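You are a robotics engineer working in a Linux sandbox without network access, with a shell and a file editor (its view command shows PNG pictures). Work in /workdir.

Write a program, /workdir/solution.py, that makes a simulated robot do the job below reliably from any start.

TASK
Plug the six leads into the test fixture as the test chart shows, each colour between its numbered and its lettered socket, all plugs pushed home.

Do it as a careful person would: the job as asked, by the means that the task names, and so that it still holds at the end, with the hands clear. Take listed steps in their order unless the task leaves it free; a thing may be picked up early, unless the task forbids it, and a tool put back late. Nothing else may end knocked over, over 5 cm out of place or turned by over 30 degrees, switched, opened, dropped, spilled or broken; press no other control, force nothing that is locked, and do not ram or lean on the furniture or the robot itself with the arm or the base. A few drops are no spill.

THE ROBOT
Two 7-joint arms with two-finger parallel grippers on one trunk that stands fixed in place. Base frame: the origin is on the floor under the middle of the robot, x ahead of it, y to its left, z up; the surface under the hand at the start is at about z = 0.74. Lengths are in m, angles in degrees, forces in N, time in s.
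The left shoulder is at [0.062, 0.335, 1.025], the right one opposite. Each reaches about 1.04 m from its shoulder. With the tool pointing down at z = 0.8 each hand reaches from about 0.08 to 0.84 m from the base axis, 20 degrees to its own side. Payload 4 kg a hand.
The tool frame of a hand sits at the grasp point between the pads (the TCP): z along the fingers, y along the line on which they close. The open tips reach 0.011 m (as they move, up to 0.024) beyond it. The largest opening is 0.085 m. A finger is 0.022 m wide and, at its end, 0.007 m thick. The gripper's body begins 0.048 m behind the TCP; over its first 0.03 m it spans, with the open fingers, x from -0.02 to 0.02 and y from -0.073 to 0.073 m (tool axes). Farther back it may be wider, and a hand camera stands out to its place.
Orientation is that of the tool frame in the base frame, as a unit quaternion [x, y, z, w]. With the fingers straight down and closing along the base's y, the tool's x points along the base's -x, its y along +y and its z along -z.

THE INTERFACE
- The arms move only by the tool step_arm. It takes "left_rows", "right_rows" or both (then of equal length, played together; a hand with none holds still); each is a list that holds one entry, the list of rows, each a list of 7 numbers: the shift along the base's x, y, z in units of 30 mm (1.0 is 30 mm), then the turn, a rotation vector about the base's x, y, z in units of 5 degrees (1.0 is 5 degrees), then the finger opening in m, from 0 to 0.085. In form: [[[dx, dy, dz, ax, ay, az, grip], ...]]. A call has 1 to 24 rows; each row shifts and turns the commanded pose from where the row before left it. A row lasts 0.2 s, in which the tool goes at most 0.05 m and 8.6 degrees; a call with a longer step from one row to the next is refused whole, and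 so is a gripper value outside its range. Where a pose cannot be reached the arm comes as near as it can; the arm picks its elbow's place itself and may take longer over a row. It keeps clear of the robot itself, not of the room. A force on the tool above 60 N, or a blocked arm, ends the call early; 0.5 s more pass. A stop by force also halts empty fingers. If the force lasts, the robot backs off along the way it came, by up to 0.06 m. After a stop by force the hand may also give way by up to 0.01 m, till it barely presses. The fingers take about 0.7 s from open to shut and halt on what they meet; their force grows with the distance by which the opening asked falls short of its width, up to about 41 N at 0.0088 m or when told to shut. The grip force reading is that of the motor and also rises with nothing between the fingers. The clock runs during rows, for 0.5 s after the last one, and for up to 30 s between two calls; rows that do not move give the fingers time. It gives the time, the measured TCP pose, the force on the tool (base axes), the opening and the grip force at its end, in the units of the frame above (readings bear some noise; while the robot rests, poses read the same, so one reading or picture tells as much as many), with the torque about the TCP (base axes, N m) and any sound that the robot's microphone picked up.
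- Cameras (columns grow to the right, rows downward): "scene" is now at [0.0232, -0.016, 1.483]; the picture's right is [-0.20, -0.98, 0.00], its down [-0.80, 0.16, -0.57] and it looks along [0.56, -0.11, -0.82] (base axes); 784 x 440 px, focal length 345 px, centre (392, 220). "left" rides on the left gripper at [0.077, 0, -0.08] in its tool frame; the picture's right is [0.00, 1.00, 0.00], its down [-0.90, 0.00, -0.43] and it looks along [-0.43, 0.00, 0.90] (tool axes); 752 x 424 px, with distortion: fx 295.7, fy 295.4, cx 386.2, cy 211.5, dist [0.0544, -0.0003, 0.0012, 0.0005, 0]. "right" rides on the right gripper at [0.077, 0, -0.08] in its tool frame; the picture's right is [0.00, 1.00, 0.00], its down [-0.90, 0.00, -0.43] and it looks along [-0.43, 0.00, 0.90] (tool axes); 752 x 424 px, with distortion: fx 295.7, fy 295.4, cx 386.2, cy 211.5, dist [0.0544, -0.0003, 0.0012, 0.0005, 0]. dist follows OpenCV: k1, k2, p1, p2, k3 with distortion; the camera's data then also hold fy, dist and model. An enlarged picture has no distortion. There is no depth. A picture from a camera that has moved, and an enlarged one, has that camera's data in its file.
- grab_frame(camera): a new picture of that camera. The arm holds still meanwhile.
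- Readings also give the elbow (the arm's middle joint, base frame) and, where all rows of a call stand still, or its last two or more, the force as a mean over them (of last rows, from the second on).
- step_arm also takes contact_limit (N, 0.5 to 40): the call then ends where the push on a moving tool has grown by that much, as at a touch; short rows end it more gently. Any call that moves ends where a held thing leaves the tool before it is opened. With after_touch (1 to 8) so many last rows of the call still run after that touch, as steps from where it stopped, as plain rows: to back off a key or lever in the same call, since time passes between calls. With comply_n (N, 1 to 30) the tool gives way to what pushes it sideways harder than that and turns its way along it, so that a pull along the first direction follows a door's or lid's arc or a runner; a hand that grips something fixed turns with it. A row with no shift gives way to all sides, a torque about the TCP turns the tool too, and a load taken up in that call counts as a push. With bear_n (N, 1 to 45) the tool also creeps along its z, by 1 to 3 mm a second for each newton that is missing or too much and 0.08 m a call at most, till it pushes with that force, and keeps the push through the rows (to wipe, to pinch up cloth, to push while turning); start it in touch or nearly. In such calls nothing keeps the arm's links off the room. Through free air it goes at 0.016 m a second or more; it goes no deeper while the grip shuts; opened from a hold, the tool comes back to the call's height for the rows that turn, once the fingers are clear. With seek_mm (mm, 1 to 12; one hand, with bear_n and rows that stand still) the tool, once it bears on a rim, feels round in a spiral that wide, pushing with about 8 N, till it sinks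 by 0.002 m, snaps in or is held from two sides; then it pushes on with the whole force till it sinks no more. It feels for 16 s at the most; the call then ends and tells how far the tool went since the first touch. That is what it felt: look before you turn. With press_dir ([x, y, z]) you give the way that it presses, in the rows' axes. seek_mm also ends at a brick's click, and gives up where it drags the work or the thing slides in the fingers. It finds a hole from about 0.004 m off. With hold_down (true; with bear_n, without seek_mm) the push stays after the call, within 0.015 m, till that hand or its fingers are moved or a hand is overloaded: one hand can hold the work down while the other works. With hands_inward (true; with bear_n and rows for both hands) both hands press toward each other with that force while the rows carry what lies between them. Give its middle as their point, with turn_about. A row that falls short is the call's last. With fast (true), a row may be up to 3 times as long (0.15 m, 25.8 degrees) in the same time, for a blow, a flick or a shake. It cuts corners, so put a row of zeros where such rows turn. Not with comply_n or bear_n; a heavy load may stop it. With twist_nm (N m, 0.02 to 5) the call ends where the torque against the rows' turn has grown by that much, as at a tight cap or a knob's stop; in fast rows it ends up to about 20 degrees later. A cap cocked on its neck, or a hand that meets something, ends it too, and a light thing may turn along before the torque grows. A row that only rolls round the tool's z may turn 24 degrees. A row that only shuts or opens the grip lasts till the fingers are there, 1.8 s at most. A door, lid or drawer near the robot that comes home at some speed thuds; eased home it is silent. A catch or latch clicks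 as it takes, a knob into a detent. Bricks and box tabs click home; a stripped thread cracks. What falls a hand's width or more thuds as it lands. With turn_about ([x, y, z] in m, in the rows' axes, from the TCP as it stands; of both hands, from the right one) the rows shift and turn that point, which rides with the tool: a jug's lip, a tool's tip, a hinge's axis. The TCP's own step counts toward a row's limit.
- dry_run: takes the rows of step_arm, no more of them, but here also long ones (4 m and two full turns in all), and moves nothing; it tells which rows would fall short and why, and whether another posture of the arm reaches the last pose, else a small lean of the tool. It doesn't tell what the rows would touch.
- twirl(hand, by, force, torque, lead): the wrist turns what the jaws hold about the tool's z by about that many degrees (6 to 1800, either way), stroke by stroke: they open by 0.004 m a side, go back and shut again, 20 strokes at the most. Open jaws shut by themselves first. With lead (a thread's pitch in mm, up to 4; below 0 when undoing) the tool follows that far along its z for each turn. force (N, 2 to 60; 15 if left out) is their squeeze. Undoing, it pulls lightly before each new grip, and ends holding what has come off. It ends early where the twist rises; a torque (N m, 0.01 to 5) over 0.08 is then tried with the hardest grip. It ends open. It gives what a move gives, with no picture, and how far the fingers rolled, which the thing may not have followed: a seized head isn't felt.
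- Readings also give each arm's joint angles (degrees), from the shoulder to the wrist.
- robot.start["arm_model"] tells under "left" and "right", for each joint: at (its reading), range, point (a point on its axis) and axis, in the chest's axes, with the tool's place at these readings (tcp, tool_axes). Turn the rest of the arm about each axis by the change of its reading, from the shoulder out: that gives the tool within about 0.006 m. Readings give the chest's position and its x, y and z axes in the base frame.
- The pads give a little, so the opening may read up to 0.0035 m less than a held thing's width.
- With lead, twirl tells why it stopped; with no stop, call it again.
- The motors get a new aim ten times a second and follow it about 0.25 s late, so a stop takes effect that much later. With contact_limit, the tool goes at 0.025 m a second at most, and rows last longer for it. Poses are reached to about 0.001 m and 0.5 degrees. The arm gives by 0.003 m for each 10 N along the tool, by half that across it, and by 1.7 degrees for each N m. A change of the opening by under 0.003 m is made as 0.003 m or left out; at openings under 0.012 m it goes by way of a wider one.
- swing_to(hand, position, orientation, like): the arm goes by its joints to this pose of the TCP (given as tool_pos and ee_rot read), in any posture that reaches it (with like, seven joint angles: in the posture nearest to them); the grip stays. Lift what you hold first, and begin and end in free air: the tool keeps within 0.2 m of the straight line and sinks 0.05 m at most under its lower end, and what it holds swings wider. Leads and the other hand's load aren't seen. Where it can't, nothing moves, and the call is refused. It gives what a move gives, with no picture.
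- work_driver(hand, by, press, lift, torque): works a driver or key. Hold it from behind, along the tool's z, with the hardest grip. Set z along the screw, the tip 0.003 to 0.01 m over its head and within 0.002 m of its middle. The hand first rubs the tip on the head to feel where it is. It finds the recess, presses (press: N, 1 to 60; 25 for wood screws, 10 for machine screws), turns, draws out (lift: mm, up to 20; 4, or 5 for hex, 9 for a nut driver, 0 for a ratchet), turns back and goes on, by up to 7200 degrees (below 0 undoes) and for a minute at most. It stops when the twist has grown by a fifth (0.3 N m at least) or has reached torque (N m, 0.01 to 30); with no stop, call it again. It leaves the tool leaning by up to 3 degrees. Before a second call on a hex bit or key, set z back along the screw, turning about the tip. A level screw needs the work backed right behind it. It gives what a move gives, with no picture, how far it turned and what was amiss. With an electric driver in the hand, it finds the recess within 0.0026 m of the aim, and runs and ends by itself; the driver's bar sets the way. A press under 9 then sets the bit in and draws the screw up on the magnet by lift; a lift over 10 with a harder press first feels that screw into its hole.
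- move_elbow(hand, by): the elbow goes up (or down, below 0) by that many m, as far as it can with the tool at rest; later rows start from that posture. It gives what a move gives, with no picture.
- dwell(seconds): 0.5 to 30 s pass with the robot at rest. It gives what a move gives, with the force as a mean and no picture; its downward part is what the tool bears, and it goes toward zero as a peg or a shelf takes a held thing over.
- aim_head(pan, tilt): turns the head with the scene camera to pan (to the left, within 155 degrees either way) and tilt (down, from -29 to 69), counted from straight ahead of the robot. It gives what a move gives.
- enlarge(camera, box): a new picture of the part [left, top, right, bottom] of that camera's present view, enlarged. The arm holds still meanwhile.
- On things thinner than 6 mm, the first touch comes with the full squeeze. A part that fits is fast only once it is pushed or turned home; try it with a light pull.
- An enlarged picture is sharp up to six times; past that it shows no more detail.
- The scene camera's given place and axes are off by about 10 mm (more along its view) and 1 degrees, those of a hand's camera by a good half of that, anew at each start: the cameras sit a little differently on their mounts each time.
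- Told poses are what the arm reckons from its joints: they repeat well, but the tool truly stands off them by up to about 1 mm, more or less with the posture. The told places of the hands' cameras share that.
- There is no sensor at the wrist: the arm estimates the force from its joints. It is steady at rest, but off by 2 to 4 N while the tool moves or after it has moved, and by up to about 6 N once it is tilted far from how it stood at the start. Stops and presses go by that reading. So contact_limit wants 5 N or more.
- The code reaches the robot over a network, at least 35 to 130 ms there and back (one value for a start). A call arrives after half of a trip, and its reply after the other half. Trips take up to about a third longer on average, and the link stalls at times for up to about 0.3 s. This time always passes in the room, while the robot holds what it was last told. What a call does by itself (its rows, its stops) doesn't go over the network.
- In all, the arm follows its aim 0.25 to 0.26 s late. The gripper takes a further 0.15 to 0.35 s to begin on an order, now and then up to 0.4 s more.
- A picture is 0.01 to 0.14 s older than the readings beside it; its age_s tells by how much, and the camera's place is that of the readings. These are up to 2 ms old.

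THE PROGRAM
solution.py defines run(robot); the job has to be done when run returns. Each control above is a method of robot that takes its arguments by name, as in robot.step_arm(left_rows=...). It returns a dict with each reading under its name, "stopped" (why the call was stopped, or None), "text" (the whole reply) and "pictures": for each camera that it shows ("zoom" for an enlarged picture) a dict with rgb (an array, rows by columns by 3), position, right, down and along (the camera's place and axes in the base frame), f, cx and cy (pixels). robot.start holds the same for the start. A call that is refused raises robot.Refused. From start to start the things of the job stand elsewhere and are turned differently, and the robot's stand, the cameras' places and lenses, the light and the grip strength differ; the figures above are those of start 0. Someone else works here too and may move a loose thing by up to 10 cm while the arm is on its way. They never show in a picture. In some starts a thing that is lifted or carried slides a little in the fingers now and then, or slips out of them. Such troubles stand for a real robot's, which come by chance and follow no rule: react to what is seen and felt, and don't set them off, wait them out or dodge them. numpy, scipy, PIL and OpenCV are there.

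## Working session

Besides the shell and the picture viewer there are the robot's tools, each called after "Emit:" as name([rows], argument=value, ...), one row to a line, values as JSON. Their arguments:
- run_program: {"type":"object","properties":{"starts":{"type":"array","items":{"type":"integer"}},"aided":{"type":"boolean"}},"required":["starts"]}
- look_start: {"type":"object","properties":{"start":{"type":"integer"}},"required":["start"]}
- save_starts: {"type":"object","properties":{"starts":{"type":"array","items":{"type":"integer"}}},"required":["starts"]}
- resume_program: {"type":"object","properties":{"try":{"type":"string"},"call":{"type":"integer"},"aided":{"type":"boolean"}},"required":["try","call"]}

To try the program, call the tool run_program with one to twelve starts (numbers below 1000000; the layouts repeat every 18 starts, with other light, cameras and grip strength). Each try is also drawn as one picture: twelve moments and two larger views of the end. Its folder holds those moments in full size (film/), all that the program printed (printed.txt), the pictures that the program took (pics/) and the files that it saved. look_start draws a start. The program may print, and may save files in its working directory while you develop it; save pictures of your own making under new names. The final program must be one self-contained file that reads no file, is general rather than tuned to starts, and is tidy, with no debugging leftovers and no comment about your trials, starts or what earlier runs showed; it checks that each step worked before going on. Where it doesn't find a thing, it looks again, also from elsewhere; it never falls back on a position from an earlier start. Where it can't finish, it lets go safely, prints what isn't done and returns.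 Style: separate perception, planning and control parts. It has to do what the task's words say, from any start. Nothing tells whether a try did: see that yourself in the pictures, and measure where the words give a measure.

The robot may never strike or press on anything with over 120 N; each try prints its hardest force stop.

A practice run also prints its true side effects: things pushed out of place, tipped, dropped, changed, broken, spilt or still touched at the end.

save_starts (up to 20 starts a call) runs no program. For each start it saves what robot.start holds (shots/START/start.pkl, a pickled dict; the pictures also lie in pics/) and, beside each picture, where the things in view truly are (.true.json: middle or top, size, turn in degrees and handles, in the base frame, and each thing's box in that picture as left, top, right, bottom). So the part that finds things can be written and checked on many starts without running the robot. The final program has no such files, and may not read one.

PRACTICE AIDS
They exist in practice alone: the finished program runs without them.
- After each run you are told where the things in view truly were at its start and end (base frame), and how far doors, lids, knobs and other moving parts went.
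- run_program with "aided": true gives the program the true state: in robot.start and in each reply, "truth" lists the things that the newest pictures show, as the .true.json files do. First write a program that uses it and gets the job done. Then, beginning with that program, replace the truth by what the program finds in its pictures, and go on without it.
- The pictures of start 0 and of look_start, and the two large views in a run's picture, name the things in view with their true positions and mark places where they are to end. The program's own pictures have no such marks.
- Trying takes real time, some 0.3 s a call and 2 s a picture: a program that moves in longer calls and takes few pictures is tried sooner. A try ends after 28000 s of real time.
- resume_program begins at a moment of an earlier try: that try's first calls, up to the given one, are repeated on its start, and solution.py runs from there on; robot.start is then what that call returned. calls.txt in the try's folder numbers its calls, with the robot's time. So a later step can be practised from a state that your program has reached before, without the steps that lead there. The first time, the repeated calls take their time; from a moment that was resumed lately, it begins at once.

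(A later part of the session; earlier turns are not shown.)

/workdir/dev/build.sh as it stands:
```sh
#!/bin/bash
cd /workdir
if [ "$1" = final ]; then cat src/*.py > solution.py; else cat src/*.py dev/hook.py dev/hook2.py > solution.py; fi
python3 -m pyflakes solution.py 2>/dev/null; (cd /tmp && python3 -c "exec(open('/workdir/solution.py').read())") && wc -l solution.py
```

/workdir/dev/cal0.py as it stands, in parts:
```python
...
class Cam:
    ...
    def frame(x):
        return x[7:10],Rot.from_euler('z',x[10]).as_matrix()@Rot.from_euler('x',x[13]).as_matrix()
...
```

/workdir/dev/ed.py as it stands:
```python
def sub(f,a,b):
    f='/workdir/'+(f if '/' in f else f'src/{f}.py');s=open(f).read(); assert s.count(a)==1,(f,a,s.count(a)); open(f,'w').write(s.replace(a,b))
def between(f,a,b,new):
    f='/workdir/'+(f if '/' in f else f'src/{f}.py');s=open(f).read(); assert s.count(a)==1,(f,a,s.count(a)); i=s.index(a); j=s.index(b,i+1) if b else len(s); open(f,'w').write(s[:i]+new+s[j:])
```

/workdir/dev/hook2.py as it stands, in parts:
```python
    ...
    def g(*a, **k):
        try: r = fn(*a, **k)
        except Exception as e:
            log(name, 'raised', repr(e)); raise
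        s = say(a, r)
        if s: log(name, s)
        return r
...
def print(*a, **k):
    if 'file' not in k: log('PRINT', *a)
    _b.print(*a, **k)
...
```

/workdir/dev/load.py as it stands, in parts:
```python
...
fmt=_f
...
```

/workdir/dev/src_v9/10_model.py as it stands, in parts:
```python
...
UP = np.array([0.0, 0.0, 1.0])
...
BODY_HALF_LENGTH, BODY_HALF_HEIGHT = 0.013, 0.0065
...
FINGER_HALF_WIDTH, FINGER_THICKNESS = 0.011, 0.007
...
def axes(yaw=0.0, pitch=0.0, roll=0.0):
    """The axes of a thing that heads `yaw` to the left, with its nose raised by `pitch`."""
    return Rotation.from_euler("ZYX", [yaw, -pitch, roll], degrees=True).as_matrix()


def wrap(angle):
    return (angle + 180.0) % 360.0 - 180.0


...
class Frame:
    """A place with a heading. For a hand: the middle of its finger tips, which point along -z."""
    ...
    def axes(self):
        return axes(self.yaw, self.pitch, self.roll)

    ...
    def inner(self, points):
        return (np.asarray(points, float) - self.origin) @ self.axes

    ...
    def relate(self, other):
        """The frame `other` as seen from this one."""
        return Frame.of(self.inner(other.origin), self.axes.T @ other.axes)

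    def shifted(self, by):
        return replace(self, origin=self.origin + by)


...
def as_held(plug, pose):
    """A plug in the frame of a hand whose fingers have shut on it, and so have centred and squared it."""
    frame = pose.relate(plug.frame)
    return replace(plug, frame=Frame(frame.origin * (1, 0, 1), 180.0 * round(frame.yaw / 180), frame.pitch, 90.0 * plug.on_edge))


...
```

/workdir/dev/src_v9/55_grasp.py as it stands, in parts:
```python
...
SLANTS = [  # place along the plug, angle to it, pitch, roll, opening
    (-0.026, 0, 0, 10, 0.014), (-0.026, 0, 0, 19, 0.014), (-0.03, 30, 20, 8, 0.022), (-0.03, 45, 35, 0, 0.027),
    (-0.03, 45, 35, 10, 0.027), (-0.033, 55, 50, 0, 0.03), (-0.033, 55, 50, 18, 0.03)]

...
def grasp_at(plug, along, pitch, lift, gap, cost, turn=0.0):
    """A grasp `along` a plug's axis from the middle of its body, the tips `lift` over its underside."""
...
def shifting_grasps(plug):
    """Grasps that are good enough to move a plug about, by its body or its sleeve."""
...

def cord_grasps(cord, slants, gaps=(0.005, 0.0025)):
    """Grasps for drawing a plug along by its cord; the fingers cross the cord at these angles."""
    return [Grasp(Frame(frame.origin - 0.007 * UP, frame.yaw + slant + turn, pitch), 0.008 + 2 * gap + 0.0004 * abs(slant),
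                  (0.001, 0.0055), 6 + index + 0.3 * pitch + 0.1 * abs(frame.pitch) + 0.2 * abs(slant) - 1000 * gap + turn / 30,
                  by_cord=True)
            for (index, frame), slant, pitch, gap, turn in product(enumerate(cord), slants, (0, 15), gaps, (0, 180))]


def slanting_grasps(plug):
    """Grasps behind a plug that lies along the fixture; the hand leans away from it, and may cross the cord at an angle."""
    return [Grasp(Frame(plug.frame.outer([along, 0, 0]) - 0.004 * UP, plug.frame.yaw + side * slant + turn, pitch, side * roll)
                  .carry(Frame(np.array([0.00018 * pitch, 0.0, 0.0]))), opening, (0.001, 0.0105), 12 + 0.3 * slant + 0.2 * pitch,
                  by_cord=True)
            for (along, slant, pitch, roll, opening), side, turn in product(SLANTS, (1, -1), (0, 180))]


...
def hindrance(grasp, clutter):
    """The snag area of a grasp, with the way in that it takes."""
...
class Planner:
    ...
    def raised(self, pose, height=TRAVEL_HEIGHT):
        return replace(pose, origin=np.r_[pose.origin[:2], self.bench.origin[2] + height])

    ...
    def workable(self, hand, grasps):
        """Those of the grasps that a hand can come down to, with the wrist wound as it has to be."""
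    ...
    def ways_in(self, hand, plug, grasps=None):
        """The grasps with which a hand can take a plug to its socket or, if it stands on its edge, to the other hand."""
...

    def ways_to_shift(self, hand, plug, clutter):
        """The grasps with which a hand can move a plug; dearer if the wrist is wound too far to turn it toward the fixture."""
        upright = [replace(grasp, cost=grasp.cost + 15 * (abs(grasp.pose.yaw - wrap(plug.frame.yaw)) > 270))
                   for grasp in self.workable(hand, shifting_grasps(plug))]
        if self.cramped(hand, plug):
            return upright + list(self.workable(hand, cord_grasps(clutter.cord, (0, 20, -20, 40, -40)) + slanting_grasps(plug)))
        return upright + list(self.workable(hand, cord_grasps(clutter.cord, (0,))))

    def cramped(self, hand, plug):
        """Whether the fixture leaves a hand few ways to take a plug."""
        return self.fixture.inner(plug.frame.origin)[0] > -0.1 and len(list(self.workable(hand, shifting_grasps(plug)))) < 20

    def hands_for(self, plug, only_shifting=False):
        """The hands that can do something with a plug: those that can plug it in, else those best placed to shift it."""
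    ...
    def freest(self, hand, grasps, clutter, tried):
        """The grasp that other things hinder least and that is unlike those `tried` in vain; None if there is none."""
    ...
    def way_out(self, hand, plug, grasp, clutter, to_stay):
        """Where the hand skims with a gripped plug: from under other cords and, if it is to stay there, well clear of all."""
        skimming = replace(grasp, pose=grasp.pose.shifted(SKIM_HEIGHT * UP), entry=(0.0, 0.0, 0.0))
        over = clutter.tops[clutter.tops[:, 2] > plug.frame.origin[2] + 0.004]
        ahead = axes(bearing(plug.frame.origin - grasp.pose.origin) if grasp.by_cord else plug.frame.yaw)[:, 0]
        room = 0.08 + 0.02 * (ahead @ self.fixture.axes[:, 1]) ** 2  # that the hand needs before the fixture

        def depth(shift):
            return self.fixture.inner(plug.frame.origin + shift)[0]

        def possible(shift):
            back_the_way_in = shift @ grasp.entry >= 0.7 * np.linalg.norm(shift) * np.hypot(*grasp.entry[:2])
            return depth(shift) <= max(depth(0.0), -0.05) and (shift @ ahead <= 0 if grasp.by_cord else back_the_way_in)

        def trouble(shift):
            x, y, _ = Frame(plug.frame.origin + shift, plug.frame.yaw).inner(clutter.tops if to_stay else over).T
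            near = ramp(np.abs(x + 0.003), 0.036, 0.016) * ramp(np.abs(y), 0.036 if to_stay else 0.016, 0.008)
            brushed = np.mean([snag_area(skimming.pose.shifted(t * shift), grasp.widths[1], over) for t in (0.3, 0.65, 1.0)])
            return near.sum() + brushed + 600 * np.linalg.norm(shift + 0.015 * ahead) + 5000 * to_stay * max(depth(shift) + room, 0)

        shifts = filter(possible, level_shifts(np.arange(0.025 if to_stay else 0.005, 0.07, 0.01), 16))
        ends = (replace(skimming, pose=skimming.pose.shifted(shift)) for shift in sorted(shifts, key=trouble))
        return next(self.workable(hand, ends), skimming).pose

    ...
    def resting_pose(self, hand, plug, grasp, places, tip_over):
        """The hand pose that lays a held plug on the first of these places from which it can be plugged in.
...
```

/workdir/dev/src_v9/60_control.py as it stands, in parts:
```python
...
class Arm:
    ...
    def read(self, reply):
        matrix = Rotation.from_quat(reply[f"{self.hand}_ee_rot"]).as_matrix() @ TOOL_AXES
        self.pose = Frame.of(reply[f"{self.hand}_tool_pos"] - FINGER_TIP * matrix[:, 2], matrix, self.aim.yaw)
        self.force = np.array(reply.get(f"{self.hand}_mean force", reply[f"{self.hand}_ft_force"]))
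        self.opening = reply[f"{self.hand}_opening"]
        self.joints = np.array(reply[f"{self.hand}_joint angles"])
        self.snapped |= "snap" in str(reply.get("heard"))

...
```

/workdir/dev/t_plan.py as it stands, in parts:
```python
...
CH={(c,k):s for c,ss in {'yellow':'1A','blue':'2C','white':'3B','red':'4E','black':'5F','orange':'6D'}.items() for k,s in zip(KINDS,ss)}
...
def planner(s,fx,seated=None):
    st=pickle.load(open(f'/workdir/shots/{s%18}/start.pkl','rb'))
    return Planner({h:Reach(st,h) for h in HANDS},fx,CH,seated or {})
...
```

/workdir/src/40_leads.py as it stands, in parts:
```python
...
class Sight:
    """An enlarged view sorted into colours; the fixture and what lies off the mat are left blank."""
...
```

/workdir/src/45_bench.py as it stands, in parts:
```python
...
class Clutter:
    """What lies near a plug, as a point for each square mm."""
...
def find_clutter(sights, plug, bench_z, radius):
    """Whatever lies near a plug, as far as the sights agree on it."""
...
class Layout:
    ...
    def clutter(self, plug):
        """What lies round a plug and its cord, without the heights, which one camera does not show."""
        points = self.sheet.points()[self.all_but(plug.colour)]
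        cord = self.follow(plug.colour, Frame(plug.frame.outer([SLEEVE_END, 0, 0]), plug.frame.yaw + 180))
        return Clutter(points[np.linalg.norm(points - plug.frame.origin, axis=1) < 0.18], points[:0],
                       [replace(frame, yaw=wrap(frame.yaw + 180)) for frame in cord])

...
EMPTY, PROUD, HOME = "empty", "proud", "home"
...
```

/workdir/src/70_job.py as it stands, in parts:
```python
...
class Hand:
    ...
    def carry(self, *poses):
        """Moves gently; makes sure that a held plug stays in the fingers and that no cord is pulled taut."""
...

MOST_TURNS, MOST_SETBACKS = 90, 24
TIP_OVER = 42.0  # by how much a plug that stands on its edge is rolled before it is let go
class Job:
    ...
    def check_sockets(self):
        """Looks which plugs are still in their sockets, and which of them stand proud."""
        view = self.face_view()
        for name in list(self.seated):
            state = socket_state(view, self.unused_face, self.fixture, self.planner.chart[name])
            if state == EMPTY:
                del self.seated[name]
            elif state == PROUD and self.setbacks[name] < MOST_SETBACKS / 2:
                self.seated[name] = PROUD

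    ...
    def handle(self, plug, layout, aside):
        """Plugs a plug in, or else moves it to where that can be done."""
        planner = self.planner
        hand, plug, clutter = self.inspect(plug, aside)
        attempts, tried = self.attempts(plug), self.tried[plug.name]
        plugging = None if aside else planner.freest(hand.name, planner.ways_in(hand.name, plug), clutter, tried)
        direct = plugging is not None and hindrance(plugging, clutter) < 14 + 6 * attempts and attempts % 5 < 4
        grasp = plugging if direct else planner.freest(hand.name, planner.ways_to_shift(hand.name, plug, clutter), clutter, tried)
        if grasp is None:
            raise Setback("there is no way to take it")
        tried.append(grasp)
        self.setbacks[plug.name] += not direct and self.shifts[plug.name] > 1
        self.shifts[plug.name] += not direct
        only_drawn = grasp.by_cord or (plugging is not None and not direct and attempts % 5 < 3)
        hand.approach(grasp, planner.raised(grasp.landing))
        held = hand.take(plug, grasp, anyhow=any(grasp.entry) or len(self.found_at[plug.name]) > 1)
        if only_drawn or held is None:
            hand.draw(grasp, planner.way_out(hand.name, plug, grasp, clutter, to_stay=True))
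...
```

```bash
cd /workdir/dev; cat > t_cr.py <<'E'
exec(open('/workdir/dev/t_plan.py').read().split("if __name__")[0])
for run,i,V,fx,wanted,p,bz,rad,old in pickle.load(open('/workdir/dev/trace.pkl','rb')):
    if run[9:]!='134' or i in (23,24,28,31): continue
    S=[Sight(v,fx) for v in V];cl=find_clutter(S,p,bz,rad)
    pl=planner(134,fx,{n:HOME for n in CH if n not in wanted})
    for h in pl.hands_for(p):
        g0=pl.freest(h,pl.ways_in(h,p),cl,[]);W=pl.ways_to_shift(h,p,cl);g=pl.freest(h,W,cl,[]);firm=[x for x in W if not x.by_cord];g1=pl.freest(h,firm,cl,[])
        d=lambda g:'None' if g is None else f"{fmt(p.frame.relate(g.pose))} c{g.cost:.0f} h{hindrance(g,cl):.0f}{' e' if any(g.entry) else ''}"
        print(i,np.round(fx.inner(p.frame.origin)[:2]*1000),round(p.frame.yaw),h,'IN',d(g0),'| best',d(g),np.round((pl.way_out(h,p,g,cl,True).origin-g.pose.origin)[:2]*1000),'| firm',len(firm),d(g1))
E
timeout 550 python3 t_cr.py
```

```text
7 [-17. -23.] 62 right IN None | best (-64.0 2.8 -3.7 | -47.0 15.0 -0.0) c35 h2 e [-60.  25.] | firm 0 None
7 [-17. -23.] 62 left IN None | best (-64.0 2.8 -3.7 | -47.0 15.0 -0.0) c32 h109 e [-60.  25.] | firm 0 None
8 [-26.  -7.] 42 right IN None | best (-74.5 4.1 -3.7 | -8.6 15.0 0.0) c20 h1 e [-42.  17.] | firm 0 None
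8 [-26.  -7.] 42 left IN None | best (-74.5 4.1 -3.7 | -8.6 15.0 0.0) c20 h1 e [-42.  17.] | firm 0 None
9 [-41.  11.] 46 right IN None | best (-26.0 0.7 -1.8 | -0.0 -0.0 -19.0) c12 h0 [-25.   0.] | firm 0 None
9 [-41.  11.] 46 left IN None | best (-26.0 0.7 -1.8 | 0.0 -0.0 -19.0) c12 h0 [-25.   0.] | firm 0 None
10 [-65.   4.] 48 right IN None | best (-92.2 -0.2 -6.6 | 21.8 -0.0 0.0) c7 h0 [-23.  10.] | firm 5 (-28.0 -0.0 -3.1 | 0.0 15.0 0.0) c12 h0 e
10 [-65.   4.] 48 left IN None | best (-82.4 1.7 -6.6 | 5.8 -0.0 0.0) c6 h0 [-23.  10.] | firm 8 (-3.0 0.0 -0.4 | 0.0 30.0 -0.0) c12 h0 e
18 [-21.  40.] 43 right IN None | best (-44.0 1.1 -3.6 | -42.4 15.0 0.0) c15 h0 [-10. -23.] | firm 0 None
18 [-21.  40.] 43 left IN None | best (-44.0 1.1 -3.6 | -42.4 15.0 0.0) c15 h0 [-10. -23.] | firm 0 None
19 [-30.  22.] 45 right IN None | best (-26.0 0.7 -2.0 | 0.0 -0.0 -19.0) c12 h0 [-46.  46.] | firm 0 None
19 [-30.  22.] 45 left IN None | best (-26.0 0.7 -2.0 | 0.0 -0.0 -19.0) c12 h0 [-46.  46.] | firm 0 None
20 [-70.  78.] 70 left IN None | best (-125.3 -17.7 -6.4 | 33.0 -0.0 0.0) c23 h0 e [-21. -51.] | firm 2 (-28.0 0.0 -0.4 | 0.0 30.0 -0.0) c16 h86 e
21 [-54.  29.] 59 right IN None | best (-26.0 0.7 -1.9 | 0.0 -0.5 -19.0) c12 h0 [  0. -25.] | firm 0 None
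21 [-54.  29.] 59 left IN None | best (-26.0 0.0 -4.0 | 0.0 -0.5 -10.0) c12 h0 [  0. -25.] | firm 0 None
22 [-38.  16.] 50 right IN None | best (-109.3 -3.7 -6.4 | 30.3 -0.0 0.0) c9 h0 [-23. -10.] | firm 0 None
22 [-38.  16.] 50 left IN None | best (-109.3 -3.7 -6.4 | 30.3 -0.0 0.0) c9 h0 [-23. -10.] | firm 0 None
26 [-36.  16.] 52 right IN None | best (-101.0 3.4 -6.4 | 23.5 -0.0 0.0) c8 h0 [-18. -18.] | firm 0 None
26 [-36.  16.] 52 left IN None | best (-101.0 3.4 -6.4 | 23.5 -0.0 0.0) c8 h0 [-18. -18.] | firm 0 None
27 [-38.  10.] 43 right IN None | best (-82.3 2.3 -6.6 | 3.5 -0.0 0.0) c7 h2 [-25.   0.] | firm 0 None
27 [-38.  10.] 43 left IN None | best (-82.3 2.3 -6.6 | 3.5 -0.0 0.0) c7 h2 [-25.   0.] | firm 0 None
29 [-48.  17.] 52 right IN None | best (-110.0 -5.5 -6.4 | 27.9 -0.0 0.0) c10 h0 [-23. -10.] | firm 0 None
29 [-48.  17.] 52 left IN None | best (-110.0 -5.5 -6.4 | 27.9 -0.0 0.0) c10 h0 [-23. -10.] | firm 0 None
30 [-54.   8.] 46 right IN None | best (-108.8 -10.4 -6.6 | 33.5 -0.0 0.0) c23 h11 e [-32.  13.] | firm 2 (-28.0 -0.0 -3.1 | 0.0 15.0 -0.0) c15 h79 e
30 [-54.   8.] 46 left IN None | best (-108.8 -10.4 -6.6 | 33.5 -0.0 0.0) c23 h11 e [-32.  13.] | firm 5 (-16.0 -0.0 -0.4 | 0.0 30.0 -0.0) c15 h52 e
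```

```bash
cd /workdir/dev; python3 - <<'E'
exec(open('/workdir/dev/ed.py').read())
sub('55_grasp',"""    (-0.026, 0, 0, 10, 0.014), (-0.026, 0, 0, 19, 0.014), (-0.03, 30, 20, 8, 0.022), (-0.03, 45, 35, 0, 0.027),
    (-0.03, 45, 35, 10, 0.027), (-0.033, 55, 50, 0, 0.03), (-0.033, 55, 50, 18, 0.03)]""",
"""    (-0.03, 30, 20, 8, 0.022), (-0.03, 45, 35, 0, 0.027), (-0.03, 45, 35, 10, 0.027), (-0.033, 55, 50, 0, 0.03),
    (-0.033, 55, 50, 18, 0.03)]""")
sub('55_grasp','def cord_grasps(','''def leaning_grasps(plug):
    """Grasps for moving a plug that lies askew before the fixture; the hand leans to one side, away from that."""
    upright = [grasp_at(plug, along, 0, 0.0006, 0.0025, 100 * abs(along + 0.003) + turn / 30, turn)
               for along, turn in product((-0.003, -0.016, -0.026), (0, 180))]
    return [replace(grasp, pose=replace(grasp.pose, roll=grasp.pose.roll + roll), cost=grasp.cost + 0.5 * abs(roll))
            for grasp, roll in product(upright, (10, -10, 19, -19))]


def cord_grasps(''')
sub('55_grasp','the hand leans away from it, and may cross the cord at an angle.','the hand leans away from it and crosses the cord at an angle.')
between('55_grasp','    def ways_to_shift(','    def cramped(','''    def ways_to_shift(self, hand, plug, clutter, to_lift):
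        """The grasps with which a hand can move a plug.

        They are dearer if the wrist is wound too far to turn it toward the fixture, or if they can only draw one that is to be lifted.
        """
        if self.cramped(hand, plug):
            firm = shifting_grasps(plug) + leaning_grasps(plug)
            drawing = cord_grasps(clutter.cord, (0, 20, -20, 40, -40)) + slanting_grasps(plug)
        else:
            firm, drawing = shifting_grasps(plug), cord_grasps(clutter.cord, (0,))
        return [replace(grasp, cost=grasp.cost + 15 * (to_lift if grasp.by_cord else abs(grasp.pose.yaw - wrap(plug.frame.yaw)) > 270))
                for grasp in self.workable(hand, firm + drawing)]

''')
sub('55_grasp',"        room = 0.08 + 0.02 * (ahead @ self.fixture.axes[:, 1]) ** 2  # that the hand needs before the fixture",
"        room = 0.08 + 0.02 * (ahead @ self.fixture.axes[:, 1]) ** 2 if to_stay else 0.055  # before the fixture and the seated plugs")
sub('55_grasp',"5000 * to_stay * max(depth(shift) + room, 0)","5000 * max(depth(shift) + room, 0)")
sub('70_job',"""        grasp = plugging if direct else planner.freest(hand.name, planner.ways_to_shift(hand.name, plug, clutter), clutter, tried)
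""","""        grasp = plugging if direct else planner.freest(
            hand.name, planner.ways_to_shift(hand.name, plug, clutter, to_lift=plugging is None), clutter, tried)
""")
sub('70_job',"MOST_TURNS, MOST_SETBACKS = 90, 24","MOST_TURNS, MOST_SETBACKS = 90, 40")
sub('70_job',"self.setbacks[name] < MOST_SETBACKS / 2","self.setbacks[name] < MOST_SETBACKS / 3")
E
grep -n "ways_to_shift" *.py | cut -c1-60; sed -i 's/pl.ways_to_shift(h,p,cl)/pl.ways_to_shift(h,p,cl,g0 is None)/' t_cr.py t_re.py; sed -i 's/pl.way_out(h,p,g,cl,True)/pl.way_out(h,p,g,cl,g.by_cord)/' t_cr.py; ./build.sh; timeout 500 python3 t_cr.py | cut -d'|' -f1-3
```

```text
final_v8.py:1266:    def ways_to_shift(self, hand, plug, clu
final_v8.py:2009:        grasp = plugging if direct else pla
t_cr.py:7:        g0=pl.freest(h,pl.ways_in(h,p),cl,[]);W=pl
t_re.py:13:        g=g0 if direct else pl.freest(h,pl.ways_t
2353 solution.py
7 [-17. -23.] 62 right IN None | best (-64.0 2.8 -3.7 | -47.0 15.0 -0.0) c50 h2 e [-60.  25.] 
7 [-17. -23.] 62 left IN None | best (-64.0 2.8 -3.7 | -47.0 15.0 -0.0) c47 h109 e [-60.  25.] 
8 [-26.  -7.] 42 right IN None | best (-74.5 4.1 -3.7 | -8.6 15.0 0.0) c35 h1 e [-42.  17.] 
8 [-26.  -7.] 42 left IN None | best (-74.5 4.1 -3.7 | -8.6 15.0 0.0) c35 h1 e [-42.  17.] 
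9 [-41.  11.] 46 right IN None | best (-16.0 2.2 0.3 | 0.0 -0.0 -19.0) c11 h0 [-14.  -6.] 
9 [-41.  11.] 46 left IN None | best (-16.0 2.2 0.3 | 0.0 -0.0 -19.0) c11 h0 [-14.  -6.] 
10 [-65.   4.] 48 right IN None | best (-16.0 0.6 -2.8 | 0.0 -0.0 -10.0) c6 h0 [5. 0.] 
10 [-65.   4.] 48 left IN None | best (-16.0 0.6 -2.8 | 0.0 -0.0 -10.0) c6 h0 [5. 0.] 
18 [-21.  40.] 43 right IN None | best (-44.0 1.1 -3.6 | -42.4 15.0 0.0) c30 h0 [-10. -23.] 
18 [-21.  40.] 43 left IN None | best (-44.0 1.1 -3.6 | -42.4 15.0 0.0) c30 h0 [-10. -23.] 
19 [-30.  22.] 45 right IN None | best (-26.0 1.5 -1.5 | 0.0 -0.0 -19.0) c12 h0 [-10. -23.] 
19 [-30.  22.] 45 left IN None | best (-26.0 1.5 -1.5 | 0.0 -0.0 -19.0) c12 h0 [-10. -23.] 
20 [-70.  78.] 70 left IN None | best (-125.3 -17.7 -6.4 | 33.0 -0.0 0.0) c38 h0 e [-21. -51.] 
21 [-54.  29.] 59 right IN None | best (-16.0 2.1 0.3 | 0.0 0.0 -19.0) c11 h0 [  0. -25.] 
21 [-54.  29.] 59 left IN None | best (-26.0 0.4 -3.4 | 0.0 0.0 -10.0) c7 h0 [  0. -25.] 
22 [-38.  16.] 50 right IN None | best (-26.0 1.6 -1.3 | 0.0 -0.0 -19.0) c12 h0 [-14.  -6.] 
22 [-38.  16.] 50 left IN None | best (-26.0 1.6 -1.3 | 0.0 -0.0 -19.0) c12 h0 [-14.  -6.] 
26 [-36.  16.] 52 right IN None | best (-26.0 1.6 -1.3 | 0.0 -0.0 -19.0) c12 h0 [-23. -10.] 
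26 [-36.  16.] 52 left IN None | best (-26.0 1.6 -1.3 | 0.0 -0.0 -19.0) c12 h0 [-23. -10.] 
27 [-38.  10.] 43 right IN None | best (-26.0 1.5 -1.5 | -0.0 -0.0 -19.0) c12 h0 [-14.   6.] 
27 [-38.  10.] 43 left IN None | best (-26.0 1.5 -1.5 | 0.0 -0.0 -19.0) c12 h0 [-14.   6.] 
29 [-48.  17.] 52 right IN None | best (-26.0 0.4 -3.5 | 0.0 -0.0 -10.0) c7 h0 [-11. -11.] 
29 [-48.  17.] 52 left IN None | best (-26.0 0.4 -3.5 | 0.0 -0.0 -10.0) c7 h0 [-11. -11.] 
30 [-54.   8.] 46 right IN None | best (-3.0 2.1 0.2 | 0.0 -0.0 -19.0) c10 h0 [ 0. -5.] 
30 [-54.   8.] 46 left IN None | best (-3.0 2.1 0.2 | 0.0 -0.0 -19.0) c10 h0 [ 0. -5.] 
```

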